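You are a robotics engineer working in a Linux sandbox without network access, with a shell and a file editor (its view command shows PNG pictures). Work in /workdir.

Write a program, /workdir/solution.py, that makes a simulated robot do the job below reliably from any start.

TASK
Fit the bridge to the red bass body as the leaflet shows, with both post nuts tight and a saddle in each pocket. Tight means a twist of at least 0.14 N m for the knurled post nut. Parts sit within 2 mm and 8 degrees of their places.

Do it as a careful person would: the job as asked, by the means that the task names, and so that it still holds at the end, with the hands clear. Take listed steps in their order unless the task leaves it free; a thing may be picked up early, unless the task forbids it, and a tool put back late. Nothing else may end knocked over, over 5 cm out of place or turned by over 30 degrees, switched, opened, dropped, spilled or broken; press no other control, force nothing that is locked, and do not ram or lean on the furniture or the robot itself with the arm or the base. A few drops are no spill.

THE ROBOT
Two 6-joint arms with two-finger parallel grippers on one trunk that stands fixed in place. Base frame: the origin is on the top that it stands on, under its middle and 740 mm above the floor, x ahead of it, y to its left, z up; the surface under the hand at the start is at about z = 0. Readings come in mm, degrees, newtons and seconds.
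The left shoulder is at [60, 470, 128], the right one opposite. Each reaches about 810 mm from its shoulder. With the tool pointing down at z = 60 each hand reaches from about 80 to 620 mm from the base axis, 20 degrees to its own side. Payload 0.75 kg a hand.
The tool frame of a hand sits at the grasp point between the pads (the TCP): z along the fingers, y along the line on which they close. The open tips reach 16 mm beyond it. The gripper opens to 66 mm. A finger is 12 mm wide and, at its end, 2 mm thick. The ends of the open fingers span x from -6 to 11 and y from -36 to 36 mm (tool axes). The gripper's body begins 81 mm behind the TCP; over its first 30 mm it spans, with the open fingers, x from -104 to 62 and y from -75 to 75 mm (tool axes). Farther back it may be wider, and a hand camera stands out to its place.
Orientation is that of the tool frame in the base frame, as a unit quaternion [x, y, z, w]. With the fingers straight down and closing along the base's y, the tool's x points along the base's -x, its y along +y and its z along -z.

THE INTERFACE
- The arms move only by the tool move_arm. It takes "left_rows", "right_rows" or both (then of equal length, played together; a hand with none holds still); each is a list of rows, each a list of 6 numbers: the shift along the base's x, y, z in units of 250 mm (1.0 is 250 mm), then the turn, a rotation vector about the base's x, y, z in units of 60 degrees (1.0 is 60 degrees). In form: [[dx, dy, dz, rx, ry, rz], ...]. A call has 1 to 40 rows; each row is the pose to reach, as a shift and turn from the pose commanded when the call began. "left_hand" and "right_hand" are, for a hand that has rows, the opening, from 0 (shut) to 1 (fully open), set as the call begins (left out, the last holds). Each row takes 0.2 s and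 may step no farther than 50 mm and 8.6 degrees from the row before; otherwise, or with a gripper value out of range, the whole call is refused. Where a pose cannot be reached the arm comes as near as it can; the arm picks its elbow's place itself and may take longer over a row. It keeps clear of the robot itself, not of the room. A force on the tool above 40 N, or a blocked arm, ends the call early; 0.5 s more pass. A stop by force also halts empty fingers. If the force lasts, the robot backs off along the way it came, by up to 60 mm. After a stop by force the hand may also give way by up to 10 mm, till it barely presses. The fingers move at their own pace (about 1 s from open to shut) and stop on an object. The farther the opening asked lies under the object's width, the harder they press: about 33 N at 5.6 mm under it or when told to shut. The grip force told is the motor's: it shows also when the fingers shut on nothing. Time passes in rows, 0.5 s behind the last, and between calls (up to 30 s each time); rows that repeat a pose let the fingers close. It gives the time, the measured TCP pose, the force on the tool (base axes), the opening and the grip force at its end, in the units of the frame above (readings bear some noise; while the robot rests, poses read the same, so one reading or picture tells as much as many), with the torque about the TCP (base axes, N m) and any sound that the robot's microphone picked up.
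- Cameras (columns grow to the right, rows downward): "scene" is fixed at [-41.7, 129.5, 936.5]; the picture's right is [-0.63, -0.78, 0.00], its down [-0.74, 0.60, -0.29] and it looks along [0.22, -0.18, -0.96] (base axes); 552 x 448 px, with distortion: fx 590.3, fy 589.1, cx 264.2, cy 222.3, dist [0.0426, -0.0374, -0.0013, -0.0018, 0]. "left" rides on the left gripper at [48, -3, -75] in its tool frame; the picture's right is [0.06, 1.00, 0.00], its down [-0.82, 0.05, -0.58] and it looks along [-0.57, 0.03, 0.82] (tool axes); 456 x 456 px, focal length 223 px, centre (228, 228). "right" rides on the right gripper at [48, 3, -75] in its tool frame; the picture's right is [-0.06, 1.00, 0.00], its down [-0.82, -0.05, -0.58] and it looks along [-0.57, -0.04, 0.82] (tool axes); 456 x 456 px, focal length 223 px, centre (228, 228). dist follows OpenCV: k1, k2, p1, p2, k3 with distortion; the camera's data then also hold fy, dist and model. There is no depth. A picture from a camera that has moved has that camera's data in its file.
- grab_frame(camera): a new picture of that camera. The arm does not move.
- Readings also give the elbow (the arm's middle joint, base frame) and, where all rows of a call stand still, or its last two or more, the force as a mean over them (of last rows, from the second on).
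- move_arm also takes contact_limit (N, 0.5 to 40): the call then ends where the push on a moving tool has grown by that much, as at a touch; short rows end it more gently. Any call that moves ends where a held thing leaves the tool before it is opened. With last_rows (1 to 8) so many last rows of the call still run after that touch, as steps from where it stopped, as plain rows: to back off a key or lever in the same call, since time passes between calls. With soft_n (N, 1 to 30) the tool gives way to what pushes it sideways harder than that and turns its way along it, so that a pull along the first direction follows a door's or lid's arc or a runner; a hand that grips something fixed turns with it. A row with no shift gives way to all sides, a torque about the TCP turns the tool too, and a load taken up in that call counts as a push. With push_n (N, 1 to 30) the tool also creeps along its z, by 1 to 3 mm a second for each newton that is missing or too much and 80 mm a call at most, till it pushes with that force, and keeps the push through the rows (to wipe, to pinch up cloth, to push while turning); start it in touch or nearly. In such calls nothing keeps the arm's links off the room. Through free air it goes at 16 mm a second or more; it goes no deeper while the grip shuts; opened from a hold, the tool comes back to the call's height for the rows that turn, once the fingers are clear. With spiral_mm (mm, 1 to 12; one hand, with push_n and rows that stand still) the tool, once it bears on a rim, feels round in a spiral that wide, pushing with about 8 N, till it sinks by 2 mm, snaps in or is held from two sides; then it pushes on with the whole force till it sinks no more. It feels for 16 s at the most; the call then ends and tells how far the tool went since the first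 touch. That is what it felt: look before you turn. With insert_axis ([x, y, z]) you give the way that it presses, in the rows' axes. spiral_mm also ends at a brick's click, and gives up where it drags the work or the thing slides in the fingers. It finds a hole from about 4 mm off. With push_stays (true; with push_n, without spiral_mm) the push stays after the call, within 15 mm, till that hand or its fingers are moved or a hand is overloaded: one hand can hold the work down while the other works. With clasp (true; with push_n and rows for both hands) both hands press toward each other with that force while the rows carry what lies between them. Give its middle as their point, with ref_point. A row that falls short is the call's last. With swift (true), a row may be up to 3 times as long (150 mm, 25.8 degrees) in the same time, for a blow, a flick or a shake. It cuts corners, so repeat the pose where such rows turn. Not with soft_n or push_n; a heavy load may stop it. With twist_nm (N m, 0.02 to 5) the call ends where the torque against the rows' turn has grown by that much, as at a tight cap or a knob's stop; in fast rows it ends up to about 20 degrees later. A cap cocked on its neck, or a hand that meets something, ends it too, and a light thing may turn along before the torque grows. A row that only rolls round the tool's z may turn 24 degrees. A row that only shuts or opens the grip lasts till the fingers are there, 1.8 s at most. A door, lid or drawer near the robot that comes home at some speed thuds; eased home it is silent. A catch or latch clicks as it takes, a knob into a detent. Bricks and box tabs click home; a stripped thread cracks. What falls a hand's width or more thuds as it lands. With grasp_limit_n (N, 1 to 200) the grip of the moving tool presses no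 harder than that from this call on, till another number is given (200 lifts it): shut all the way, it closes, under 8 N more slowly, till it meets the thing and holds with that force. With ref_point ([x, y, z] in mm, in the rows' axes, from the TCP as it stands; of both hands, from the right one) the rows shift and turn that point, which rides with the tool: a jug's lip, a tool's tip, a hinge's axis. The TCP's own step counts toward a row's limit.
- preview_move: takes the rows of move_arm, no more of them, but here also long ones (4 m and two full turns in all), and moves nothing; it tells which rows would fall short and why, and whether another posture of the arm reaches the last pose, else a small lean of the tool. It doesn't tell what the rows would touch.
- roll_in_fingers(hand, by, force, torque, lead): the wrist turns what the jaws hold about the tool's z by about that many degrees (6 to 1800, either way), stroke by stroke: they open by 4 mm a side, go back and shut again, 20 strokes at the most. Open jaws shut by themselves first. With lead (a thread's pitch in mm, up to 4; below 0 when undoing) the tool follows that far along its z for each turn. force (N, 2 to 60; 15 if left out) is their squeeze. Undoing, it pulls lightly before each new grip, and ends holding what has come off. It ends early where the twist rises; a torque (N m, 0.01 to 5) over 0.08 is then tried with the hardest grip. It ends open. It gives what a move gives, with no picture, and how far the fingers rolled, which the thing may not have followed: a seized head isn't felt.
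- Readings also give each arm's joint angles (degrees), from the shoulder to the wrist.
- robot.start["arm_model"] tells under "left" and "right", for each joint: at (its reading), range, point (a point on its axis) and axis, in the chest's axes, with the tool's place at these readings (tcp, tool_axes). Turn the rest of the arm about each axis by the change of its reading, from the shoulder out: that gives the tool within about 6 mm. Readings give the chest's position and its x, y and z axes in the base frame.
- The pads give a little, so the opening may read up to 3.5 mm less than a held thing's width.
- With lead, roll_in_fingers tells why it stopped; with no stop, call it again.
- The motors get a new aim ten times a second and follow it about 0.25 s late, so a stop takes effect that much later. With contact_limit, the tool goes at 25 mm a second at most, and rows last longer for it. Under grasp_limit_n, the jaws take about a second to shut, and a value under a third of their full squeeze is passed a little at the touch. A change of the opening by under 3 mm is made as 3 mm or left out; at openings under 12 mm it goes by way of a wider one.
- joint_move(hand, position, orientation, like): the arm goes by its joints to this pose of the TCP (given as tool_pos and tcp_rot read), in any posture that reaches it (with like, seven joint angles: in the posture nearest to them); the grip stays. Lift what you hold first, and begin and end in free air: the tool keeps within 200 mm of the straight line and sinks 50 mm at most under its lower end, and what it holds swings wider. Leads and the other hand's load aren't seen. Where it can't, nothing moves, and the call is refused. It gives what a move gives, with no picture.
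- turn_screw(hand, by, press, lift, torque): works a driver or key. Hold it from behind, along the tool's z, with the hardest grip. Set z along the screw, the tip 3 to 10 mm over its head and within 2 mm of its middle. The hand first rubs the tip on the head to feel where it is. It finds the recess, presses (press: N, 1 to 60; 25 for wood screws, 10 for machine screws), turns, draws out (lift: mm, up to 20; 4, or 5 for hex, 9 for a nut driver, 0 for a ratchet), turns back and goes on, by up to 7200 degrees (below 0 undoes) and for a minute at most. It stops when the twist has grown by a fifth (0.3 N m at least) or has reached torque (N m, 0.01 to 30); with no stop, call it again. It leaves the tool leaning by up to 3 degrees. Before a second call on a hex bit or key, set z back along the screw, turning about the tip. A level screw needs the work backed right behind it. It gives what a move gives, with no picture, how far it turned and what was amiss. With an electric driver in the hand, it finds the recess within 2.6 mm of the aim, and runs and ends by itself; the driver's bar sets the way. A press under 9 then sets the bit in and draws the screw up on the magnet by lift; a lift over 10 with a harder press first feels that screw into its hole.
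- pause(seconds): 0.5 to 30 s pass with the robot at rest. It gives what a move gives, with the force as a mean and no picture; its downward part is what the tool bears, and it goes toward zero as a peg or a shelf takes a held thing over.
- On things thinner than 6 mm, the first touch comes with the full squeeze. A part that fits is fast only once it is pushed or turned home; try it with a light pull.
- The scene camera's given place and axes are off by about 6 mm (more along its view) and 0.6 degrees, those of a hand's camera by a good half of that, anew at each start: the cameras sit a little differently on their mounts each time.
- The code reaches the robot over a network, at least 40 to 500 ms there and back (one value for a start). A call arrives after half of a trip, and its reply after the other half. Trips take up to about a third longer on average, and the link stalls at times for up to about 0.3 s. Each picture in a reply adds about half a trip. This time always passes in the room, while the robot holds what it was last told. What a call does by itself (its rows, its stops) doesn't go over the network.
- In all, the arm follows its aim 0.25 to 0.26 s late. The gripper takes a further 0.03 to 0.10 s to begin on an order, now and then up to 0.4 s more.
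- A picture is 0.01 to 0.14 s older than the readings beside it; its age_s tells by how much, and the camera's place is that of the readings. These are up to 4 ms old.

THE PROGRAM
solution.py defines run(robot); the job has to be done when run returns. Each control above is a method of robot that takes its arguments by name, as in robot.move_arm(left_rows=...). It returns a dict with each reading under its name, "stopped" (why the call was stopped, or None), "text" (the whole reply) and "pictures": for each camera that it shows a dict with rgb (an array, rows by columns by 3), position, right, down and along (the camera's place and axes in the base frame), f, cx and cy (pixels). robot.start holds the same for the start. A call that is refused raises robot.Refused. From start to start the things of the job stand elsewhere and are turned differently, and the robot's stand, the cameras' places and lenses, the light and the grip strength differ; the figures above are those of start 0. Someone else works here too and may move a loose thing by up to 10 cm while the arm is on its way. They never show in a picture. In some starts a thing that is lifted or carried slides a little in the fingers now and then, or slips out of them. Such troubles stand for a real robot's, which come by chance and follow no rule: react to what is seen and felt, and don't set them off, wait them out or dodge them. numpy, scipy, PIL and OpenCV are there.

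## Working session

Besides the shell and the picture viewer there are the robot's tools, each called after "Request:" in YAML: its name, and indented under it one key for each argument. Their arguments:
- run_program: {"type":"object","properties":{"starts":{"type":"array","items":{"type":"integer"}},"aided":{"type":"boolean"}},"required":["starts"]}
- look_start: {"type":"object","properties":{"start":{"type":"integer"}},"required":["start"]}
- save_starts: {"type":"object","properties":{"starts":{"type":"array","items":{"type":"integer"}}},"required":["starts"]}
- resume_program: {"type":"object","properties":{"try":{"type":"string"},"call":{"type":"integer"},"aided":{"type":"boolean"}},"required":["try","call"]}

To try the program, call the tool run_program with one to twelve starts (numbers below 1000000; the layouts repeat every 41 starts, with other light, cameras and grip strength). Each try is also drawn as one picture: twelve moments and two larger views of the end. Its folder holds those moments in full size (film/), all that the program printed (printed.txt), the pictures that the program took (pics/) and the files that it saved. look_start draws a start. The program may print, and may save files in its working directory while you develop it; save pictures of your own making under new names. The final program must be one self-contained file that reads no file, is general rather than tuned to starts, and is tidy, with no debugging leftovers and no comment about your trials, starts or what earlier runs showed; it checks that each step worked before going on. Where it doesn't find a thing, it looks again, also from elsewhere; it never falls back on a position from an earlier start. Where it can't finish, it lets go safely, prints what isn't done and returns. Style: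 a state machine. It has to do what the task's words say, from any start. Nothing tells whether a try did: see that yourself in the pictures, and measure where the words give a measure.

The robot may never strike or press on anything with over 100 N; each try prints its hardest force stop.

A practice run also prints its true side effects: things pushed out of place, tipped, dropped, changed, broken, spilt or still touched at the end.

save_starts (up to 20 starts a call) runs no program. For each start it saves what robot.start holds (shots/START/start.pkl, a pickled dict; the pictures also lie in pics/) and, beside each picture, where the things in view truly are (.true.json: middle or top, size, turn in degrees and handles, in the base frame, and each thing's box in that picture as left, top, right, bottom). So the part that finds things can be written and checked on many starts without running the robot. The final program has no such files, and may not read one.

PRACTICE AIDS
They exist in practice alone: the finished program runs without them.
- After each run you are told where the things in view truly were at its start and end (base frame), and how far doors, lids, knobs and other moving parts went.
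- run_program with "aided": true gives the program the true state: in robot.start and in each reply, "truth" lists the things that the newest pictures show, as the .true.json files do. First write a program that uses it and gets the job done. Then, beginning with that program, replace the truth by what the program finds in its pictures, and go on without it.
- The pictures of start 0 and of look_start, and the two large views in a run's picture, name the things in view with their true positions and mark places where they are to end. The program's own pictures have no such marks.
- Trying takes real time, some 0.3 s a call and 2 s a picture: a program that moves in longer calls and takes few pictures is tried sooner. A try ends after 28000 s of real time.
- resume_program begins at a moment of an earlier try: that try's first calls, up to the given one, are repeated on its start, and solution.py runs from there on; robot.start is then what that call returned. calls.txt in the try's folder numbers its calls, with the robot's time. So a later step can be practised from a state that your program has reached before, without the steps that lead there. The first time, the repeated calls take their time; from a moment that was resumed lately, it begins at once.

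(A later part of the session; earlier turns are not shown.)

```bash
cd /workdir && cat src/5_cell.py
```

```text
# ------------------------------------------------------------------ moving, seeing and planning

# width between the pads, opening on the way down, the tips' height, the part's middle along the tool's x
Grip = namedtuple('Grip', 'width opening height along')
GRIPS = {'bar': Grip(28, 42, 1.8, 3.), 'nut': Grip(17, 30, 1.8, 0.5), 'saddle': Grip(12, 26, 4.8, 2.5)}
SPINS = {'bar': 180, 'nut': 30, 'saddle': 90}               # between the ways of closing the fingers on a part
LEANS = (0, 6, -6, 12, -12, 18, -18, 25, -25, 32, -32, 40, -40)
HOVER = 40.
FITTED_BAR = BAR_EDGES + np.eye(12)[2] * WHEEL_TOP
# grip: the tool's pose in the part's frame; across: the part's axis between the pads; direct: it can be fitted so
Plan = namedtuple('Plan', 'cost arm grip across direct')


def grip_pose(kind, lean):
    """The tool's pose in the frame of a part that stands upright."""
    grip = GRIPS[kind]
    middle = grip.along if lean == 0 else 3.5
    height = max(grip.height, 1.2 + 5.5 * abs(np.sin(np.radians(lean))))
    return shift(z=height + 2.5) @ turn(y=lean) @ DOWN @ shift(-middle, 0, 2.5 - TIP)


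def backed(T, distance):
    return T @ shift(z=-distance)


class Slot:
    """A part's place, in the body's frame.  A nut is `started` once it hangs on its thread."""

    def __init__(self, kind, x, y, z):
        self.kind, self.pose = kind, shift(x, y, z)
        self.started = self.filled = False


class Cell:
    """The robot and what it knows of the table.

    `parts` are the loose parts, `part` is the one in work, `held` its pose in the tool's frame while it is held.
    """

    def __init__(self, robot):
        self.robot = robot
        self.left, self.right = self.arms = [Arm(robot, side) for side in ('left', 'right')]
        self.arm = self.fitter = self.right
        self.calibration = Calibration(self.arms)
        self.body = self.part = self.plan = self.held = self.slot = None
        self.terrain, self.parts = Terrain(), []
        self.slots = [Slot('bar', 0, 0, WHEEL_TOP)] + [Slot('nut', x, 0, WHEEL_TOP + BAR_TOP) for x in POSTS]
        self.slots += [Slot('saddle', x, y, WHEEL_TOP + BAR_TOP - POCKET_DEPTH) for x, y in POCKETS[::-1]]

    # ---- getting about

    def hull(self, arm):
        spheres = hand_hull(arm.opening)
        if self.held is not None and self.plan.arm is arm:
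            spheres = np.vstack([spheres, carried(self.held, part_hull(self.part.kind))])
        return spheres

    def gap(self, T, hull, parts=()):
        return self.terrain.clearance(carried(T, hull), parts) if self.terrain.built else 99.

    def drawn_in(self, arm, q, height, radius):
        """Joint angles like q, with the tool at least this high and at most this far from the shoulder."""
        T = arm.true_pose(q)
        outward = (T[:3, 3] - arm.shoulder) * [1, 1, 0]
        for pull in range(int(max(0, norm(outward) - radius)), 300, 15):
            via = arm.solve(shift(*-pull * outward[:2] / norm(outward), max(0, height - T[2, 3])) @ T, q)
            if via is not None:
                return via
        return q

    def route(self, arm, goal):
        """Aims that lead to the goal, as clear of everything as can be."""
        hull, routes = self.hull(arm), []
        for rank, (height, radius) in enumerate([(0, 999), (110, 999), (140, 520), (190, 440), (250, 360), (320, 330)]):
            for ends in ((0, 1), (0,), (1,))[:3 if rank else 1]:
                stops = [arm.aim] + [self.drawn_in(arm, (arm.aim, goal)[end], height, radius) for end in ends] + [goal]
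                aims = [q for a, b in zip(stops, stops[1:]) if norm(a - b) > 0.01 for q in arm.sweep(a, b)] or [goal]
                poses = [arm.true_pose(q) for q in [arm.aim] + aims]
                poses += [moved(A, between(B, A) / 2) for A, B in zip(poses, poses[1:])]
                gaps = [min(self.gap(T, hull), T[2, 3] - TIP - 10) for T in poses]
                allowed = min(20, gaps[0] - 1, gaps[len(aims)] - 1)
                if min(gaps) >= allowed:
                    return aims
                routes.append((allowed - min(gaps), len(routes), aims))
        DBG.note('tight route', round(min(routes)[0], 1), round(allowed, 1))  #dbg
        return min(routes)[2]

    def travel(self, arm, T, rows=12, opening=None):
        """Takes the tool to T through free air, and lets it settle there."""
        goal = arm.solve(T)
        if goal is None:
            raise Setback('a pose is out of reach')
        for other in self.arms:
            if other is not arm:
                self.park(other)
        self.arm = arm
        arm.settle(self.route(arm, goal), rows, lead=False, trust=0.3, opening=opening)

    def park(self, arm):
        rest = shift(320, np.sign(arm.shoulder[1]) * 400, 290) @ DOWN
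        if norm(arm.tool[:3, 3] - rest[:3, 3]) > 60:
            self.arm = arm
            arm.follow(self.route(arm, arm.solve(rest)))

    def viewpoint(self, arm, target, distances, heading, ahead):
        """A reachable pose, clear of everything, from which the camera sees the target above the fingers; or None."""
        outward = np.degrees(np.arctan2(*(target - arm.shoulder)[1::-1]))
        for distance, lean in product(distances, (0, 12, -12, 24, 36)):
            attitude = turn(z=outward + heading) @ turn(y=-lean) @ DOWN
            ray = (attitude @ turn(y=-ahead))[:3, 2]
            T = shift(*target - distance * ray - attitude[:3, :3] @ arm.mount[:3, 3]) @ attitude
            clear = self.gap(T, hand_hull(FULL_OPENING)) > 25 and T[2, 3] > (60 if self.terrain.built else 170)
            if clear and arm.stretch(T) > 12 and arm.solve(T) is not None:
                return T
        return None

    # ---- seeing

    @staticmethod
    def find_fingers(views):
        """Sets the camera's place on the gripper from the open fingers' outline in these pictures."""
        edges, arm, mounts = finger_edges(FULL_OPENING), views[0].arm, []
        for view in views:
            view.refresh()
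            view.hidden[:] = False
            fit = max((fit_edges(view, lambda eye: edges, view.tool, [5, 5, 5, .02, .02, .02], view.tool @ shift(x, y),
                                 (8, 5, 3, 2, 1.5, 1.5)) for x in (-6, -2, 2, 6) for y in (-4, 0, 4)),
                      key=lambda fit: fit.matched)
            DBG.note('fingers', arm.side, fit.matched, round(fit.share, 2), between(fit.pose, view.tool)[:3])  #dbg
            mounts.append((fit.share, between(inverse(fit.pose) @ view.pose, arm.mount)[:3]))
        best = max(share for share, _ in mounts)
        if best < 0.6:
            raise Setback(f'the {arm.side} camera does not show its fingers')
        change = np.median([change for share, change in mounts if share > best - 0.1], axis=0)
        arm.first_mount = shift(*change) @ arm.first_mount

    def sight_body(self, view):
        """Looks for the body's marks anywhere in the picture and calibrates the arm by them.  Returns the picture."""
        view.refresh()
        spread = [30, 30, 15, 5, 5, 20]
        X = find_body(view, spread, self.body and self.body.pose)
        if X is not None:
            self.cover_fitted(view, X)
            fit = fit_edges(view, EDGES['body'], X, spread, reaches=(2, 1.5, 1.5))
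            DBG.note('body', view.arm.side, fit.matched, round(fit.share, 2), between(fit.pose, np.eye(4)))  #dbg
            if fit.share > 0.85 and fit.matched >= 70:
                self.body = self.body or Thing('body', flattened(fit.pose))
                self.calibration.add_pose(view, self.body, fit)
                self.calibration.solve()
        return view

    def cover_fitted(self, view, site, first=0):
        for slot in self.slots[first:]:
            if slot.filled:
                view.cover(placed(site @ slot.pose, CORNERS[slot.kind]))

    def sight_parts(self, view):
        """Pairs the parts in a picture with the known ones, however far off the arm reads, and calibrates by them."""
        view.refresh()
        self.cover_fitted(view, self.body.pose)
        found = find_parts(view)[0]
        pairs = [(part, X) for kind, X in found for part in self.parts
                 if part.kind == kind and norm((part.pose - X)[:2, 3]) < 50]
        offsets = np.array([(part.pose - X)[:2, 3] for part, X in pairs] + [np.zeros(2)])
        agree = norm(offsets[:, None] - offsets[:-1]) < 13
        best = np.argmax(agree.sum(axis=1) - norm(offsets) / 25)
        pairs = [pair for pair, agrees in zip(pairs, agree[best]) if agrees]
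        for kind, X in found:
            if not any(X is other for _, other in pairs):
                self.parts.append(Thing(kind, shift(*offsets[best]) @ X))
                pairs.append((self.parts[-1], X))
        for part, X in pairs:
            self.calibration.add_bearing(view, part, X, 3. if part.kind == 'bar' else 1.5)
        self.calibration.solve()

    def notice(self, view):
        """Brings the loose parts and the terrain up to date.  Returns the parts in the picture with their poses."""
        view.refresh()
        self.cover_fitted(view, self.body.pose)
        found, clear = find_parts(view)
        self.terrain.add(view, clear)
        table, around = view.colours().table, np.r_[[[0, 0, 0]], circle([0, 0, 0], 9, ANY, 8)[:, :3]]
        self.parts = [part for part in self.parts if norm(part.middle - view.pose[:3, 3]) > 1.5 * view.pose[2, 3]
                      or not view.lookup(table, view.project(part.middle + around)).all()]
        view.refresh()
        return [(self.known(kind, X), X) for kind, X in found]

    def known(self, kind, X):
        """The loose part at X, which is entered in the list if it is new."""
        for part in self.parts:
            if part.kind == kind and norm(part.middle - middle_of(kind, X)) < 18:
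                return part
        DBG.note('new', kind, X[:3, 3])  #dbg
        self.parts.append(Thing(kind, X))
        return self.parts[-1]

    def levels(self, kind, point):
        """The heights on which a part that shows at this point may lie."""
        return np.unique(self.terrain.around(point, 40 if kind == 'bar' else 9)[:, 2].clip(0, POST_TOP))

    def rummage(self, view, kind, point):
        """Looks round a point for a fallen part, also on the body and the bridge.  Returns it, or None."""
        view.refresh()
        self.cover_fitted(view, self.body.pose, 1)
        spots = self.terrain.around(point, 130)
        spots = np.vstack([spots + [offset, offset, 7] for offset in (0, 2)])
        fits = [fit_fallen(view, kind, spot, self.levels(kind, spot[:3, 3]))
                for spot in likely_spots(view, kind, spots[spots[:, 2] < 80])]
        others = [part.middle for part in self.others(self.part) if part.kind == kind and not part.fallen]
        for fit in sorted(fits, key=lambda fit: -fit.share):
            DBG.note('rummage', kind, fit.matched, round(fit.share, 2), between(fit.pose, np.eye(4)))  #dbg
            DBG.show(view, fit, 'rummage')  #dbg
            if fit.share > 0.7 and fit.matched >= 25 and all(norm(middle_of(kind, fit.pose) - m) > 12 for m in others):
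                part = self.known(kind, fit.pose)
                part.pose = fit.pose
                return part
        return None

    def resight(self, view, afresh=False):
        """Measures the part in work anew; afresh, without trusting how it was thought to lie."""
        part, kind = self.part, self.part.kind
        seen = [X for known, X in self.notice(view) if known.kind == kind and norm(known.middle - part.middle) < 25]
        flat = any(abs(tilt_of(part.pose) - tilt_of(rest)) < 2.5 for rest, _ in RESTS[kind])
        spread = [4, 4, 1.2, 0.5, 0.5, 15] if flat else [4, 4, 3, 5, 5, 10]
        if kind == 'nut' and tilt_of(part.pose) < 45:
            spread[5] = 0.01
        self.cover_fitted(view, self.body.pose, 1)
        fits = [fit_edges(view, EDGES[kind], part.pose, spread, shift(z=z) @ part.pose) for z in (0, 2.5, -2.5)]
        if afresh:
            fits += [best_fit(view, EDGES[kind], [X @ turn(z=yaw) for yaw in RESTS[kind][0][1]], spread) for X in seen]
        fit = max(fits, key=quality)
        if afresh and (part.fallen or fit.share < 0.7):
            spots = list(likely_spots(view, kind, part.middle + np.mgrid[-12:13:2, -12:13:2, :1].reshape(3, -1).T))
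            fits = [fit_fallen(view, kind, spot, self.levels(kind, part.middle)) for spot in spots[:1]]
            fit = max([fit] + fits, key=lambda other: other.share + 0.03 * (other is fit))
        DBG.note('measure', kind, fit.matched, round(fit.share, 2), between(fit.pose, np.eye(4)), DBG.truth(self) if part.fallen else '')  #dbg
        DBG.show(view, fit, kind)  #dbg
        if fit.share < 0.55 or fit.matched < 20:
            raise Setback(f'the {kind} is not where it was')
        if afresh or not flat:
            part.pose = fit.pose
            return fit.pose
        change = between(fit.pose, part.pose)
        part.pose = moved(part.pose, change * [1, 1, 0, 0, 0, 1])
        return shift(z=change[2]) @ part.pose

    def sight_held(self, view):
        """Measures anew how the part sits in the fingers."""
        kind = self.part.kind
        if view.opening < GRIPS[kind].width - 4:
            raise Setback(f'the {kind} has slipped out')
        starts = [view.tool @ shift(x, 0, z) @ self.held for x, z in ((0, 0), (2.5, 0), (-2.5, 0), (0, 3), (0, 6))]
        fit = max((fit_edges(view, EDGES[kind], starts[0], [2, 0.4, 1, 1, 3, 1], start, frame=view.tool)
                   for start in starts), key=lambda fit: fit.matched)
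        DBG.note('in hand', fit.matched, round(fit.share, 2), 'change', between(inverse(view.tool) @ fit.pose, self.held), 'at', (inverse(view.tool) @ fit.pose)[:3, 3], 'width', view.opening)  #dbg
        DBG.show(view, fit, 'held')  #dbg
        self.held = inverse(view.tool) @ fit.pose
        return fit

    def site(self, view):
        """The body's pose as this picture shows it, by its marks and by the bar once that is on."""
        self.cover_fitted(view, self.body.pose, 1)
        edges = np.vstack([BODY_EDGES, FITTED_BAR[::3]]) if self.slots[0].filled else BODY_EDGES
        fits = []
        for x, y in sorted(np.mgrid[-8:9:4, -8:9:4].reshape(2, -1).T.tolist(), key=norm):
            fits.append(fit_edges(view, lambda eye: edges, self.body.pose @ shift(x, y), [3, 3, 1.5, 0.3, 0.3, 1.5],
                                  reaches=(6, 4, 3, 2, 1.5, 1.5)))
            if fits[-1].share > 0.8:
                break
        fit = max(fits, key=lambda fit: fit.matched)
        DBG.note('site', fit.matched, round(fit.share, 2), between(fit.pose, self.body.pose))  #dbg
        DBG.show(view, fit, 'site')  #dbg
        if fit.share < 0.55 or fit.matched < 35:
            self.body = None
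            raise Setback('the body is not where it was')
        self.body = Thing('body', flattened(fit.pose))
        if self.slot.kind == 'saddle':
            fit = fit_edges(view, lambda eye: FITTED_BAR, fit.pose, [0.3, 0.3, 0.1, 0.03, 0.03, 0.3], reaches=(1.5, 1.5))
        return fit.pose

    def sight_fitted(self, view, site, slot):
        """How far above its place the picture shows the slot's part; None if it is not there."""
        view.refresh()
        place = site @ slot.pose

        def model(eye):
            edges = EDGES[slot.kind](eye)
            return edges[edges[:, 2] > POCKET_DEPTH + 0.5] if slot.kind == 'saddle' else edges

        starts = [place @ shift(z=z) for z in (0, 3, 6)]
        fit = best_fit(view, model, starts, [0.2, 0.2, 3, 0.1, 0.1, 0.01] if slot.kind == 'nut' else [0.3, 0.3, 3, 1, 1, 1])
        off = between(fit.pose, place)
        DBG.note('fitted', slot.kind, fit.matched, round(fit.share, 2), off, DBG.truth(self))  #dbg
        DBG.show(view, fit, 'fitted' + slot.kind)  #dbg
        there = fit.share > (0.3 if slot.kind == 'nut' else 0.55) and norm(off[:2]) < 1.5 and norm(off[3:]) < 4
        return off[2] if there else None

    # ---- planning

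    def others(self, part):
        return [other for other in self.parts if other is not part]

    def plans(self, part):
        """Ways to take hold of a part."""
        kind, hull, others = part.kind, hand_hull(GRIPS[part.kind].opening), self.others(part)
        for spin in range(0, 360, SPINS[kind]):
            across = rotation([0, 0, spin])[:, 1]
            x, y, slope = part.pose[:3, :3] @ across
            upright = shift(*part.middle) @ turn(z=np.degrees(np.arctan2(-x, y))) @ inverse(MIDDLE[kind])
            for lean, arm in product(LEANS if abs(slope) < 0.5 else (), self.arms):
                low = upright @ grip_pose(kind, lean)
                stretch = min(arm.stretch(low), arm.stretch(backed(low, HOVER)) + 4)
                if stretch < 11:
                    continue
                grip = inverse(part.pose) @ low
                askew = 180 - tilt_of(grip)
                direct = arm is self.fitter and askew < 4 and (kind != 'saddle' or spin % 180 == 0)
                gap = min(self.gap(low, hull, others), self.gap(backed(low, HOVER / 2), hull, others))
                cost = crowding(gap) + 0.02 * max(0, 30 - gap) + 0.15 * abs(lean) + 0.15 * max(0, 20 - stretch)
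                cost += 8 * (not direct) + 0.5 * max(0, askew - 55) + 20 * abs(slope)
                cost += 0.006 * norm(between(low, arm.tool)[3:])
                cost += sum(6 if norm(between(low, T)[3:]) < 15 else 2 for T in part.tried)
                yield Plan(cost, arm, grip, across, direct)

    def best_plan(self, part):
        for plan in sorted(self.plans(part), key=lambda plan: plan.cost):
            q = plan.arm.solve(part.pose @ plan.grip)
            if q is not None and abs(q[5]) < 160:
                return plan
        return None

    def free_spot(self):
        """Where to set the held part down, as near upright as the hand can lean, for the fitting hand to take it."""
        kind, arm, others = self.part.kind, self.plan.arm, self.others(self.part)
        hull, body, spots = hand_hull(GRIPS[kind].opening), part_hull(kind), []
        grips = [turn(z=spin) @ grip_pose(kind, 0) for spin in range(0, 360, 90 if kind == 'nut' else 180)]
        lean = np.degrees(np.arctan2(self.held[0, 2], -self.held[2, 2]))
        righted = resting(kind, pose(axes=rotation((np.clip(lean, -40, 40) - lean) * self.held[1, :3])))
        for x, y in np.mgrid[100:440:20, -200:240:20].reshape(2, -1).T:
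            if self.gap(shift(x, y), part_hull('nut'), others) < 12:
                continue
            for yaw in range(0, 360, 30):
                X = lying(x, y, yaw)
                T = X @ righted @ inverse(self.held)
                cost = 0.01 * norm((X - arm.tool)[:2, 3]) + 0.01 * norm(between(T, arm.tool)[3:])
                cost += crowding(self.gap(X, body, others), 25) / 3 + crowding(self.gap(T, hull, others), 14)
                cost += crowding(arm.stretch(backed(T, HOVER)) - 12, 25) / 4
                cost += min(crowding(self.gap(X @ grip, hull, others), 14) for grip in grips)
                cost += crowding(self.fitter.stretch(backed(X @ grips[0], HOVER)) - 12, 25) / 4
                spots.append((cost, len(spots), X @ righted))
        for cost, _, X in sorted(spots):
            q = arm.solve(X @ inverse(self.held))
            if q is not None and abs(q[5]) < 160:
                DBG.note('spot', round(cost, 1), between(X, np.eye(4))[PLANAR])  #dbg
                return X
        raise Setback(f'there is no room to set the {kind} down')
```

```bash
cd /workdir && cat src/6_job.py src/9_run.py
```

```text
# ------------------------------------------------------------------ the state machine

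# how far above its place a part first meets the posts or the pocket's rim
ENTRY = {'bar': POST_TOP - WHEEL_TOP, 'nut': POST_TOP - WHEEL_TOP - BAR_TOP, 'saddle': POCKET_DEPTH}
STROKE = 168.                               # the wrist turns a nut from minus this angle to plus this angle
NUT_OPENING = 26.
TIGHT = 0.14                                # N m
MOST_STATES = 70                            # that may go into one part


class Job(Cell):
    """Each state is a method that returns the next state, or raises a Setback."""

    def __init__(self, robot):
        super().__init__(robot)
        self.surveys = self.searches = self.heading = 0

    def run(self):
        state, spent = self.survey, Counter()
        while state:
            spent[self.slot] += 1
            if spent[self.slot] > MOST_STATES or self.surveys > 4 or self.searches > 2:
                state = self.finish
            try:
                DBG.state(self, state)  #dbg
                state = state()
            except (Setback, self.robot.Refused) as setback:
                print('Setback:', setback)
                state = None if state == self.finish else self.recover
        for slot in self.slots:
            if not slot.filled:
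                print(f'Not done: the {slot.kind} at {slot.pose[0, 3]:+.0f} mm along the bridge.')

    # ---- finding things

    def survey(self):
        """Looks the table over with both hands' cameras, calibrates the arms, and maps what stands about."""
        self.body, self.parts, views = None, [], {arm: [] for arm in self.arms}
        inward = 25 * self.surveys
        self.surveys += 1
        for arm in (self.right, self.left) if self.held is None else (self.arm,):
            side = np.sign(arm.shoulder[1])
            for x, y, lean in ((450, 190, 25), (430, 170, 0), (280, 170, 0), (120, 170, 0)):
                self.travel(arm, shift(x - inward, side * (y - inward), 235) @ turn(y=-lean) @ DOWN,
                            opening=FULL_OPENING if self.held is None else None)
                views[arm].append(arm.look())
            if self.held is None:
                self.find_fingers(views[arm])
            for view in views[arm]:
                self.sight_body(view)
        if self.body is None:
            raise Setback('the body is not in sight')
        if self.held is None:
            helper, self.fitter = sorted(self.arms, key=lambda arm: arm.stretch(self.body.pose @ DOWN))
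            middle = placed(self.body.pose, [0, -40, 45])
            for arm, headings in ((self.fitter, (0, 90, -90, 180)), (helper, (0, -35, 35))):
                views[arm] += [self.sight_body(view) for view in self.views_of(arm, middle, headings, range(260, 380, 20))]
                if arm is helper and self.parts:
                    nearest = sorted((part.middle for part in self.parts), key=lambda p: norm(p - helper.shoulder))
                    views[arm] += self.views_of(arm, np.mean(nearest[:3], axis=0), (0, 90, -90), range(260, 420, 20))
                for view in views[arm][::-1]:
                    self.sight_parts(view)
        self.terrain = Terrain()
        for arm in self.arms:
            if sum(sighting.arm is arm for sighting in self.calibration.sightings) > 3:
                for view in views[arm]:
                    self.notice(view)
        self.terrain.build(self.body.pose, self.slots)
        DBG.world(self)  #dbg
        return self.choose if self.held is None else self.set_down

    def views_of(self, arm, target, headings, distances, ahead=22):
        """Pictures of a target from those of these sides that the arm can reach."""
        for heading in headings:
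            T = self.viewpoint(arm, target, distances, heading, ahead)
            if T is not None:
                self.travel(arm, T, opening=FULL_OPENING)
                yield arm.look()

    def choose(self):
        """Picks the next empty place, in the leaflet's order, and the handiest part for it."""
        self.part, self.slot = None, next((slot for slot in self.slots if not slot.filled), None)
        self.terrain.build(self.body.pose, self.slots)
        if self.slot is None:
            return self.review
        if self.slot.started:
            return self.screw
        plans = {part: self.best_plan(part) for part in self.parts if part.kind == self.slot.kind}
        costs = {part: plan.cost + 8 * len(part.tried) - 60 * part.fallen for part, plan in plans.items() if plan}
        if not costs:
            return self.search
        self.part = min(costs, key=costs.get)
        return self.approach

    def nearer_arm(self, target):
        return max(self.arms, key=lambda arm: min(0, 540 - norm(target - arm.shoulder)) + 40 * (arm is self.arm))

    def retrace(self):
        """Looks round the place where the part in work was lost."""
        kind, place, known = self.part.kind, self.part.middle, self.others(self.part)
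        place[2] = self.terrain.around(place, 20)[:, 2].clip(0, POST_TOP).mean()
        for heading, distance in ((0, 270), (0, 180), (90, 180), (-90, 180), (180, 180), (30, 200), (-30, 200)):
            for view in self.views_of(self.nearer_arm(place), place, [heading], range(distance, 420, 20), ahead=12):
                found = [part for part, _ in self.notice(view) if part.kind == kind and part not in known]
                if not found and distance < 250:
                    found = [part for part in [self.rummage(view, kind, place)] if part]
                for part in found:
                    part.fallen = self.part.fallen
                if found:
                    return self.choose
        self.parts = self.others(self.part)
        return self.choose

    def search(self):
        """Looks all over the table and the body for a part of the kind wanted."""
        self.searches += 1
        kind, site = self.slot.kind, self.body.pose[:3, 3]
        targets = [np.array([x, y, 0.]) for x in (60, 220, 380, 540) for y in (-320, -160, 0, 160, 320)]
        targets.sort(key=lambda target: norm(target - site - [100, 170, 0]))
        for target in targets + [placed(self.body.pose, [0, y, BODY_TOP]) for y in (0, 0, -120)]:
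            self.heading = wrapped(self.heading + 70, 170)
            distances = range(200 if target[2] else 260, 520, 40)
            for view in islice(self.views_of(self.nearer_arm(target), target, (self.heading, 0), distances, 14), 1):
                found = [part for part, _ in self.notice(view) if part.kind == kind and not part.tried]
                if found or target[2] and self.rummage(view, kind, target):
                    self.searches = 0
                    return self.choose
        return self.choose

    # ---- fetching a part

    def approach(self):
        """Hovers over the part until a close look has settled how to take it."""
        for attempt in range(6):
            plan = self.best_plan(self.part)
            if plan is None:
                raise Setback(f'the {self.part.kind} is out of reach')
            DBG.note('plan', self.part.kind, plan.arm.side, round(plan.cost, 1), plan.direct, between(self.part.pose @ plan.grip, DOWN))  #dbg
            self.plan, hover = plan, backed(self.part.pose @ plan.grip, HOVER)
            off = between(hover, plan.arm.tool)
            if attempt and norm(off[:3]) < 12 and norm(off[3:]) < 10:
                return self.grasp
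            self.travel(plan.arm, hover, opening=GRIPS[self.part.kind].opening)
            view = plan.arm.look()
            self.resight(view, afresh=True)
            for slot in self.slots:
                near = norm((self.body.pose @ slot.pose - self.part.pose)[:3, 3]) < 6
                if near and slot.kind == self.part.kind != 'nut' and not slot.filled and self.sits(view, slot):
                    self.parts, slot.filled = self.others(self.part), True
                    return self.choose
        raise Setback(f'the {self.part.kind} does not stay put')

    def grasp(self):
        """Steers the fingers down round the part, shuts them and lifts it."""
        arm, grip, kind = self.arm, self.plan.grip, self.part.kind
        arm.glide(backed(self.part.pose @ grip, 14), rows=20, trust=0.5)
        X = self.resight(arm.look())
        for attempt in range(4):
            arm.land(X @ grip, np.array([0.8, 0.8, 0.8, 1, 1, 1]), 3)
            X = self.resight(arm.look())
            off = between(inverse(arm.tool) @ X @ grip, np.eye(4))
            DBG.note('grasp off', off)  #dbg
            if (np.abs(off) < (1 + 0.3 * attempt) * np.array([0.9, 1.5, 1.1, 3, 3, 3])).all():
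                break
        else:
            raise Setback(f'the fingers do not get round the {kind}')
        middle = inverse(arm.tool) @ X @ MIDDLE[kind]
        squaring = np.degrees(np.cross(middle[:3, :3] @ self.plan.across, [0, 1, 0]))
        arm.set_fingers(0)
        if not -2.5 < arm.opening - GRIPS[kind].width < 1.8:
            raise Setback(f'the fingers did not shut on the {kind}')
        self.held = moved(middle, np.r_[0, -middle[1, 3], 0, squaring]) @ inverse(MIDDLE[kind])
        self.parts = self.others(self.part)
        arm.glide(arm.in_reach(backed(arm.tool, HOVER)), rows=8, trust=0.3)
        self.sight_held(arm.look())
        if not self.plan.direct:
            return self.set_down
        return {'bar': self.fit_bar, 'nut': self.start_nut, 'saddle': self.fit_saddle}[kind]

    def set_down(self):
        """Sets the held part down where the fitting hand can take it."""
        arm, X = self.arm, self.free_spot()
        self.travel(arm, shift(z=25) @ X @ inverse(self.held))
        self.sight_held(arm.look())
        arm.glide(shift(z=4) @ X @ inverse(self.held), rows=20, trust=0.5)
        arm.glide(shift(z=-0.5) @ X @ inverse(self.held), trust=0)
        self.part = Thing(self.part.kind, flattened(arm.tool @ self.held))
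        self.part.fallen = tilt_of(X) > 3
        self.parts.append(self.part)
        self.let_go()
        return self.approach

    def let_go(self):
        self.arm.set_fingers(GRIPS[self.part.kind].opening)
        self.held = None
        self.withdraw()

    def withdraw(self):
        self.arm.glide(self.arm.in_reach(backed(self.arm.true_pose(self.arm.aim), HOVER)), rows=8, trust=0.3)

    # ---- fitting a part

    def seat_for(self, site, angle):
        """The tool's pose that puts the held part in its place; for a nut, with the wrist rolled to this angle."""
        place, arm = site @ self.slot.pose, self.fitter
        if self.slot.kind == 'nut':
            T = arm.in_reach(place @ DOWN @ shift(z=-TIP))
            q = arm.solve(T)
            return place @ DOWN @ turn(z=0 if q is None else angle - arm.clockwise * q[5]) @ shift(*-self.held[:3, 3])
        seats = [place @ turn(z=spin) @ inverse(self.held) for spin in (0, 180)]
        return max(seats, key=lambda T: -T[:3, 0] @ site[:3, 0])

    def sight_seat(self):
        """Takes a picture of the held part and of the site.  Returns the tool's pose that seats the part."""
        view = self.fitter.look()
        X = self.sight_held(view).pose
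        view.cover(placed(X, CORNERS[self.slot.kind]))
        site = self.site(view)
        DBG.note('part from place', between(X, site @ self.slot.pose), DBG.truth(self))  #dbg
        return self.seat_for(site, self.fitter.rolled)

    def over(self, seat, height):
        return self.fitter.in_reach(shift(z=height) @ seat)

    def height_over(self, seat):
        return (self.fitter.tool - seat)[2, 3]

    def line_up(self):
        """Brings the held part just above its place.  Returns the tool's pose that seats it."""
        arm, kind = self.fitter, self.slot.kind
        self.travel(arm, self.over(self.seat_for(self.body.pose, -STROKE), ENTRY[kind] + 18))
        seat = self.sight_seat()
        arm.glide(self.over(seat, ENTRY[kind] + 9), trust=0.7)
        arm.land(self.over(seat, ENTRY[kind] + 3), np.array([0.7, 0.7, 1, 0.4, 0.4, 0.4]), 3)
        seat = self.sight_seat()
        if tilt_of(self.held) < 170 or kind == 'nut' and (abs(self.held[0, 3]) > 2.5 or self.held[2, 3] > TIP + 6.5):
            raise Setback(f'the {kind} has slid in the fingers')
        return seat

    def fit_bar(self):
        """Slips the bar over both posts and lowers it onto their wheels."""
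        arm, seat = self.fitter, self.line_up()
        for _ in range(5):
            arm.settle(arm.line(self.over(seat, ENTRY['bar'] - 5), 1.), trust=0)
            seat = self.sight_seat()
            if self.height_over(seat) < ENTRY['bar'] - 1.5:
                arm.settle(arm.line(self.over(seat, -1), 1.), trust=0)
                seat = self.sight_seat()
                if self.height_over(seat) < 2.5:
                    self.let_go()
                    return self.inspect
            arm.glide(self.over(seat, ENTRY['bar'] + 2), trust=0.3)
            seat = self.sight_seat()
        raise Setback('the bar does not go over the posts')

    def fit_saddle(self):
        """Lowers the saddle into its pocket."""
        arm, seat = self.fitter, self.line_up()
        for _ in range(6):
            arm.settle(arm.line(self.over(seat, -0.5), 0.7), trust=0)
            DBG.note('pressed', between(arm.tool, seat))  #dbg
            if self.height_over(seat) < 2.2:
                self.let_go()
                return self.inspect
            arm.glide(self.over(seat, ENTRY['saddle'] + 2), trust=0.3)
            seat = self.sight_seat()
        raise Setback('the saddle does not go into its pocket')

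    def sits(self, view, slot):
        view.refresh()
        height = self.sight_fitted(view, self.site(view), slot)
        return height is not None and height < 1.5

    def inspect(self):
        """Checks that the part just let go sits in its place."""
        self.part.pose, self.part.fallen = self.body.pose @ self.slot.pose, True
        if not self.sits(self.fitter.look(), self.slot):
            raise Setback(f'the {self.slot.kind} does not sit in its place')
        self.slot.filled = True
        return self.choose

    def start_nut(self):
        """Sets the nut on its post, gives it the first turn, and pulls lightly to try if the thread has taken it."""
        arm, seat = self.fitter, self.line_up()
        for _ in range(4):
            arm.settle(arm.line(self.over(seat, ENTRY['nut'] - 4), 0.7), trust=0)
            DBG.note('pressed', between(arm.tool, seat))  #dbg
            self.slot.started = True
            arm.roll(STROKE, 10)
            turned = arm.tool
            arm.glide(arm.in_reach(shift(z=6) @ turned), rows=16, trust=0)
            DBG.note('turned', between(turned, seat)[:3], 'pulled', between(arm.tool, turned), arm.opening)  #dbg
            if self.height_over(turned) < 3:
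                self.arm.set_fingers(NUT_OPENING)
                self.held = None
                return self.screw
            self.slot.started = False
            arm.roll(-STROKE)
            seat = self.sight_seat()
        raise Setback('the thread does not take the nut')

    def centre_on_post(self, along=0.7, height=3.):
        """Steers the open fingers round the nut on its post.  Returns the gap between nut and bar."""
        arm = self.fitter
        for attempt in range(5):
            view = arm.look()
            site = self.site(view)
            gap = self.sight_fitted(view, site, self.slot)
            T = site @ self.slot.pose @ shift(z=height + TIP) @ DOWN
            T = arm.in_reach(T @ turn(z=yaw_of(inverse(T) @ arm.tool)) @ shift(x=-along))
            off = between(inverse(arm.tool) @ T, np.eye(4))
            DBG.note('centre', off)  #dbg
            if (np.abs(off[:5]) < (1 + 0.25 * attempt) * np.array([0.9, 1.4, 1.2, 1, 1])).all():
                return gap
            arm.glide(T, rows=20, trust=0.4)
        return gap

    def screw(self):
        """Runs the nut down, a stroke of the wrist at a time, till the twist rises."""
        arm = self.fitter
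        T = self.body.pose @ self.slot.pose @ shift(z=TIP) @ DOWN
        if norm((arm.tool - T)[:3, 3]) > 25:
            self.travel(arm, self.over(T, 20), opening=NUT_OPENING)
        arm.roll(-STROKE)
        gap = self.centre_on_post()
        arm.set_fingers(0)
        if arm.opening < GRIPS['nut'].width - 4:
            self.slot.started, self.part = False, Thing('nut', self.body.pose @ self.slot.pose)
            self.part.fallen = True
            raise Setback('the nut is off its post')
        stopped = arm.roll(STROKE, 20 if gap and gap > 1.2 else 10, twist_nm=0.1)
        arm.set_fingers(NUT_OPENING)
        return self.tighten if stopped else self.screw

    def tighten(self):
        """Takes the nut low and with the pads' middle, and turns it in small steps, measuring the twist."""
        arm, twists = self.fitter, [0]
        arm.roll(0)
        gap = self.centre_on_post(2.5, 1.8)
        arm.roll(arm.rolled + 3)
        free = arm.twist
        arm.set_fingers(0)
        while len(twists) < 22 and twists[-1] < 1.5 * TIGHT + 9 and sum(twist > TIGHT / 2 for twist in twists) < 14:
            arm.roll(arm.rolled + 3, 1.5)
            twists.append(arm.twist - free)
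            DBG.note('tight', round(twists[-1], 2), round(free, 2), arm.reply[arm.side + '_wrist_torque'][2], arm.opening, DBG.truth(self))  #dbg
        arm.set_fingers(NUT_OPENING)
        if max(twists) < 1.15 * TIGHT or gap is not None and gap > 0.8:
            return self.screw
        self.slot.filled = True
        self.withdraw()
        return self.choose

    # ---- ending, and setbacks

    def review(self):
        """Looks at the finished bridge from several sides, till each part has been seen in its place."""
        arm, doubtful = self.fitter, list(self.slots)
        self.slot = self.slots[-1]
        for view in self.views_of(arm, placed(self.body.pose, [0, 0, 60]), (-50, 130, 40, -140, 0), range(170, 400, 20), 6):
            doubtful = [slot for slot in doubtful if not self.sits(view, slot)]
            if not doubtful:
                return self.finish
        for slot in doubtful:
            slot.filled = False
        return self.choose

    def recover(self):
        """Gets the hand clear after a setback, and finds out if it still holds its part."""
        arm, part = self.arm, self.part
        if self.held is not None:
            arm.set_fingers(0)
            if self.slot.started or arm.opening < GRIPS[part.kind].width - 4:
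                part.pose, part.fallen, self.held = arm.tool @ self.held, True, None
        elif part in self.parts:
            part.tried.append(arm.tool)
        if self.held is None and self.slot:
            arm.set_fingers(max(arm.opening, GRIPS[self.slot.kind].opening))
        if arm.tool[2, 3] < 110:
            arm.play(arm.line(arm.in_reach(backed(arm.tool, HOVER))))
        if self.body is None or not self.terrain.built:
            return self.survey
        if self.held is not None:
            return self.set_down
        return self.retrace if part and not self.slot.started else self.choose

    def finish(self):
        """Sets down what is still held and takes both hands away."""
        if self.held is not None and not self.slot.started:
            self.set_down()
        for arm in (self.arm, *self.arms):
            self.park(arm)


def run(robot):
    robot = DBG.begin(robot)  #dbg
    Job(robot).run()
    DBG.end()  #dbg
```

```bash
cd /workdir && cat src/debug.py dev/run.py dev/ed.py dev/off.py dev/sadset.py tmp/s3.py; ls dev runs | head -120
```

```text
# ------------------------------------------------------------------ development only
import pickle, os, sys, time
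np.set_printoptions(precision=2, suppress=True, linewidth=200)
class Logged:
    def __init__(s, robot): s._r = robot; s.start = robot.start; s.Refused = robot.Refused; s.n = 0; s.log = []
    def __getattr__(s, name):
        if name.startswith('_'): raise AttributeError(name)
        f = getattr(s._r, name)
        def call(**k):
            o = f(**k); s.n += 1
            s.log.append((name, {a: b for a, b in k.items()}, {a: b for a, b in o.items() if a != 'pictures'}))
            if name not in ('grab_frame', 'preview_move') and (o.get('stopped') or name != 'move_arm' or set(k) & {'push_n', 'spiral_mm', 'twist_nm'}):
                print('   #%d' % s.n, name, {a: b for a, b in k.items() if 'rows' not in a}, 'stopped:', o.get('stopped'), '|', ' '.join(l for l in o['text'].split('\n') if 'sound' in l or 'heard' in l))
            elif 'sound' in o.get('text', ''): print('   #%d' % s.n, 'SOUND', [l for l in o['text'].split('\n') if 'sound' in l])
            return o
        return call
    def __reduce__(s): return (int, (0,))
class Debug:
    robot = None; fits = {}; count = 0; quiet = False
    def note(s, *a):
        if not s.quiet: print('#%d' % (s.robot.n if s.robot else 0), *a)
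    def fit(s, view, fit, points, good, shown):
        if len(s.fits) > 1500: del s.fits[next(iter(s.fits))]
        s.fits[id(fit.covariance)] = (fit.covariance, view.project(points), good, shown)
    looks = {}
    def look(s, arm):
        s.looks[s.robot.n] = (arm.side, arm.joints, arm.opening, arm.errors, arm.first_mount, arm.balance)
    def landing(s, arm):
        s.last_landing = between(arm.true_pose(arm.joints), arm.true_pose(arm.aim))
    def show(s, view, fits, name, half=None, sc=None):
        fits = [f for f in ([fits] if isinstance(fits, Fit) else fits) if id(f.covariance) in s.fits]
        U = np.vstack([s.fits[id(f.covariance)][1][s.fits[id(f.covariance)][3]] for f in fits] + [np.zeros((0, 2))])
        if not len(U): U = np.array([[0, 0], [456, 456.]])
        lo, hi = U.min(0), U.max(0); half = half or int(max(40, (hi - lo).max() / 2 + 15)); c = ((lo + hi) / 2).astype(int)
        sc = 300 / half / 2 * (1.5 if half > 70 else 1)
        im = cv2.copyMakeBorder((255 * (view.rgb[..., ::-1] / 255.) ** .75).astype(np.uint8), half, half, half, half, 0)[c[1]:c[1] + 2 * half, c[0]:c[0] + 2 * half]
        im = cv2.resize(im, None, fx=sc, fy=sc, interpolation=cv2.INTER_CUBIC)
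        for f in fits:
            _, uv, good, shown = s.fits[id(f.covariance)]
            for u, g, sh in zip(uv - c + half, good, shown):
                if sh: cv2.circle(im, tuple(np.round(((u + .5) * sc - .5) * 16).astype(int)), 13, (255, 255, 0) if g else (255, 0, 255), -1, cv2.LINE_AA, 4)
        if s.robot is None: s.image = im; return
        os.makedirs('dbg', exist_ok=True); s.count += 1
        cv2.imwrite('dbg/%03d_%s.png' % (s.robot.n, name), im)
    def world(s, job):
        for a in job.arms: print(a.side, 'errors', a.errors)
        print('body', between(job.body.pose, np.eye(4))[PLANAR], 'parts', [(p.kind, *np.round(between(p.pose, np.eye(4))[PLANAR]).astype(int).tolist()) for p in job.parts])
        print('chi', [(x.arm.side[0] + x.thing.kind[:2], round(float(norm(Calibration.linearise(x)[0])), 1)) for x in job.calibration.sightings if x.thing.kind == 'body' or norm(Calibration.linearise(x)[0]) > 2])
        h = job.terrain.height; im = cv2.applyColorMap((255 * np.sqrt(np.minimum(h, 265) / 265)).astype(np.uint8), cv2.COLORMAP_VIRIDIS)
        im = cv2.resize(im.transpose(1, 0, 2)[::-1], None, fx=2, fy=2, interpolation=cv2.INTER_NEAREST)
        for p in job.parts:
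            for x, y, z, r in carried(p.pose, part_hull(p.kind)):
                cv2.circle(im, (int((x + 100) / 2), int((480 - y) / 2)), int(r / 2), {'bar': (255, 255, 255), 'nut': (0, 0, 255), 'saddle': (0, 255, 255)}[p.kind], -1)
        cv2.imwrite('terrain.png', im)
    def state(s, job, state):
        print('#%d' % s.robot.n, '==', state.__name__, job.slots.index(job.slot) if job.slot else '')
        job.next = state.__name__
        s.checkpoint(job, job.next)
    def checkpoint(s, job, name):
        import copy
        j = copy.copy(job)
        if j.terrain is not None:
            j.terrain = copy.copy(j.terrain); j.terrain.distance = None
        os.makedirs('ck', exist_ok=True)
        class P(pickle.Pickler):
            def persistent_id(self, o):
                return o.__name__ if isinstance(o, type) and globals().get(o.__name__) is o and o.__module__ == __name__ else None
        import gzip
        with gzip.open('ck/%03d_%s.pkl' % (s.robot.n, name), 'wb', 1) as f: P(f, protocol=1).dump(j)
    def load(s, path, robot=None):
        import gzip
        class U(pickle.Unpickler):
            def persistent_load(self, name): return globals()[name]
        with gzip.open(path, 'rb') as f: j = U(f).load()
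        if j.terrain.built and j.body: j.terrain.build(j.body.pose, j.slots)
        j.robot = robot
        for a in j.arms: a.robot = robot
        return j
    def truth(s, job):
        T = s.robot.log[-1][2].get('truth') if s.robot else None
        if not T: return ''
        bar = [t for t in T if t['name'] == 'bridge bar']; c = job.fitter.tool[:3, 3]
        t = min(T, key=lambda t: norm(np.array(t['centre']) - c))
        return 'TRUE', t['centre'], t['yaw'], t['tilt']
    def resume(s, run, call, robot):
        import glob
        robot.n = call
        return s.load(sorted(glob.glob('/workdir/runs/%s/ck/%03d_*.pkl' % (run, call)), key=os.path.getmtime)[-1], robot)
    def begin(s, robot):
        s.robot = Logged(robot); s.t0 = time.time(); return s.robot
    def end(s):
        pickle.dump((s.robot.start, s.robot.log, s.looks), open('log.pkl', 'wb')); print('calls', s.robot.n, 'real s', round(time.time() - s.t0), 'cpu', round(time.process_time()))
DBG = Debug()
def run(robot):
    import traceback, contextlib, io
    robot = DBG.begin(robot); out = open('trace.txt', 'w', 1)
    with contextlib.redirect_stdout(out):
        try:
            if RESUME:
                job = DBG.resume(*RESUME, robot); job.survey_, first = job.survey, getattr(job, job.next)
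                def once():
                    del job.survey
                    return first()
                job.survey = once
            else: job = Job(robot)
            job.run()
        except Exception: traceback.print_exc(file=out)
        DBG.end()
    L = open('trace.txt').read().split('\n')
    print('\n'.join([l[:110] for l in L if l.startswith(('Setback', 'Not done'))][:12] + L[-2:]), 'CRASH' * any('Traceback' in l for l in L))
RESUME = None
def edit(path,*pairs):
    s=open(path).read()
    for a,b in pairs:
        assert s.count(a)==1,(path,a,s.count(a))
        s=s.replace(a,b)
    open(path,'w').write(s)
def cut(path,a,b,new):
    s=open(path).read(); i=s.index(a); j=s.index(b,i) if b else len(s)
    open(path,'w').write(s[:i]+new+s[j:])
G,V,A,W,C,J=['/workdir/src/'+n for n in ('1_geometry.py','2_vision.py','3_arm.py','4_world.py','5_cell.py','6_job.py')]
# offline access to a run:  r=Run('010_start0'); v=r.view(call)
exec(open('/workdir/tmp/lib.py').read())
import json,glob
sys.path.insert(0,'/workdir/dev'); from mont import mont
class Run:
    def __init__(s,d,st=None):
        s.d=d='/workdir/runs/'+d; L=pickle.load(open(d+'/log.pkl','rb'))
        if isinstance(L,list): s.start=pickle.load(open('/workdir/shots/%d/start.pkl'%(int(d.split('start')[1])),'rb')); s.log=L; s.looks={}
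        else: s.start,s.log,s.looks=L
        if 'arm_model' not in s.start or not {'right','left'}<=set(s.start.get('pictures',{})): s.start=pickle.load(open('/workdir/shots/%d/start.pkl'%(int(d.split('start')[1])%41),'rb'))
        s.job=Job(s); g=[i+1 for i,l in enumerate(s.log) if l[0]=='grab_frame']
        f=sorted(glob.glob(d+'/pics/*.png'),key=lambda p:int(os.path.basename(p).split('_')[0]))
        s.files=dict(zip(g,f[len(f)-len(g):])); s.grabs=g
    def view(s,n,own=True):
        side=s.log[n-1][1]['camera']; a=s.job.left if side=='left' else s.job.right
        if n in s.looks:
            _,a.joints,a.opening,e,m,a.balance=s.looks[n]
            if own: a.errors,a.first_mount=e,m
        else: a.take([l[2] for l in s.log[:n] if 'left_tool_pos' in l[2]][-1])
        pic=dict(s.start['pictures'][side]); pic['rgb']=cv2.imread(s.files[n])[...,::-1].copy()
        return View(pic,a)
def bundle(items,model,g0,gsig,rounds=(3,2,1.5,1.5,1.5)):
    """items: dict(view,X,sig,key); model(g,item,eye)->edges with a fixed count"""
    g=np.array(g0,float); keys=sorted({it['key'] for it in items},key=str); x=np.zeros((len(keys),6)); G=len(g)
    sig=np.array([[it['sig'] for it in items if it['key']==k][0] for k in keys],float)
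    for reach in rounds:
        R=[];J=[];W0=[]
        for it in items:
            k=keys.index(it['key']); X=it['Xf']=moved(it['X'],x[k]); v=it['view']; eye=it.setdefault('eye',placed(inverse(X),v.pose[:3,3])); E=model(g,it,eye)
            f,n,st,sh=find_edges(v,X,E,reach); P=placed(X,E[:,:3]); r=((f-v.project(P))*n).sum(1); j=np.zeros((len(r),G+6*len(keys)))
            j[:,G+6*k:G+6*k+6]=pixel_slopes(v,X,P,n)
            for i in range(G): j[:,i]=((v.project(placed(X,model(g+1e-3*np.eye(G)[i],it,eye)[:,:3]))-v.project(P))*n).sum(1)/1e-3
            R.append(r);J.append(j);W0.append(np.clip((st-2)/6,0,1)); it['fit']=Fit(X,np.eye(6),0,0); DBG.fit(v,it['fit'],P,(st>3)&(np.abs(r)<.6),sh); it['r']=r; it['st']=st
        r,J,w0=np.concatenate(R),np.vstack(J),np.concatenate(W0); z=np.r_[g,x.ravel()]; z0=np.r_[g0,0*x.ravel()]; W=np.diag(1/np.r_[gsig,sig.ravel()]**2); d=0*z
        for k in range(4):
            rr=r-J@d; w=4*w0/(1+(rr/max(.45,reach*.45/(1+k)))**2)**2; H=J.T@(J*w[:,None])+W; d=d+np.linalg.solve(H,J.T@(w*rr)-W@(z+d-z0))
        g=(z+d)[:G]; x=(z+d)[G:].reshape(-1,6)
    print('g',g,'\nsd',np.sqrt(np.diag(np.linalg.inv(H)))[:G],'rms',np.sqrt((w*rr**2).sum()/w.sum()).round(3))
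    return g,dict(zip(keys,x))
def picture(view,fits,half=None):
    DBG.show(view,fits,'',half); return DBG.image
# builds a set of close views of loose saddles, with truth
exec(open('/workdir/dev/off.py').read())
import re
def collect(runs,kind='saddle',word='saddle'):
    out=[]
    for d in runs:
        r=Run(d); tr=open(r.d+'/trace.txt').read()
        for m in re.finditer(r'#(\d+) measure %s'%kind,tr):
            n=int(m.group(1)); v=r.view(n); T=[t for t in r.log[n-1][2].get('truth',[]) if word in t['name']]
            if not T: continue
            t=min(T,key=lambda t:norm(np.array(t['centre'])-v.tool[:3,3]))
            if norm(np.array(t['centre'])-v.tool[:3,3])<80: out.append((d,n,t,v))
    return out
exec(open('/workdir/dev/sadset.py').read())
DBG.quiet=True
S=collect(['024_start0','024_start9','024_start34']+['025_start%d'%s for s in (17,34,23,4,7,28)])
R=[]
for d,n,t,v in S:
    found=[X for k,X in find_parts(v)[0] if k=='saddle' and norm(X[:2,3]-t['centre'][:2])<15]
    p=found[0][:2,3] if found else np.array(t['centre'][:2])-[2,0]
    f=search_edges(v,'saddle',[lying(*p,y) for y in range(0,180,15)],[3,3,1.2,.5,.5,10])
    R.append((t['tilt'],f.share,groove_contrast(v,f.pose),v.tool[2,3]))
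    if (t['tilt']==0)!=(R[-1][2]>1.2): print(d,n,R[-1],len(found))
R=np.array(R)
for t in (0,90): print(t,np.percentile(R[R[:,0]==t,2],[0,2,10,50,90,98,100]))
dev:
a10.py
a2.py
a3.py
a4.py
a5.py
a6.py
a7.py
a8.py
a9.py
base0.py
common.py
e1.py
e2.py
e3.py
e4.py
e5.py
ed.py
g1.py
g2.py
g3.py
kin.py
mont.py
off.py
plot.py
run.py
sadset.py
vis0.py
x1.py
x2.py
x3.py
x4.py
x5.py
x6.py

runs:
003_start4
004_start4
005_start4
006_start4
007_start0
007_start2
007_start23
007_start4
008_start4
009_start4
010_start0
010_start17
010_start34
010_start9
011_start0
011_start17
011_start34
012_start0
012_start4
013_start0
014_start0
014_start17
014_start4
015_start0
016_start0
017_start0
017_start23
018_start23
019_start23
020_start23
021_start23
022_start23
023_start23
024_start0
024_start17
024_start34
024_start9
025_start17
025_start23
025_start28
025_start34
025_start4
025_start7
026_start23
026_start34
027_start23
027_start34
028_start23
028_start34
```

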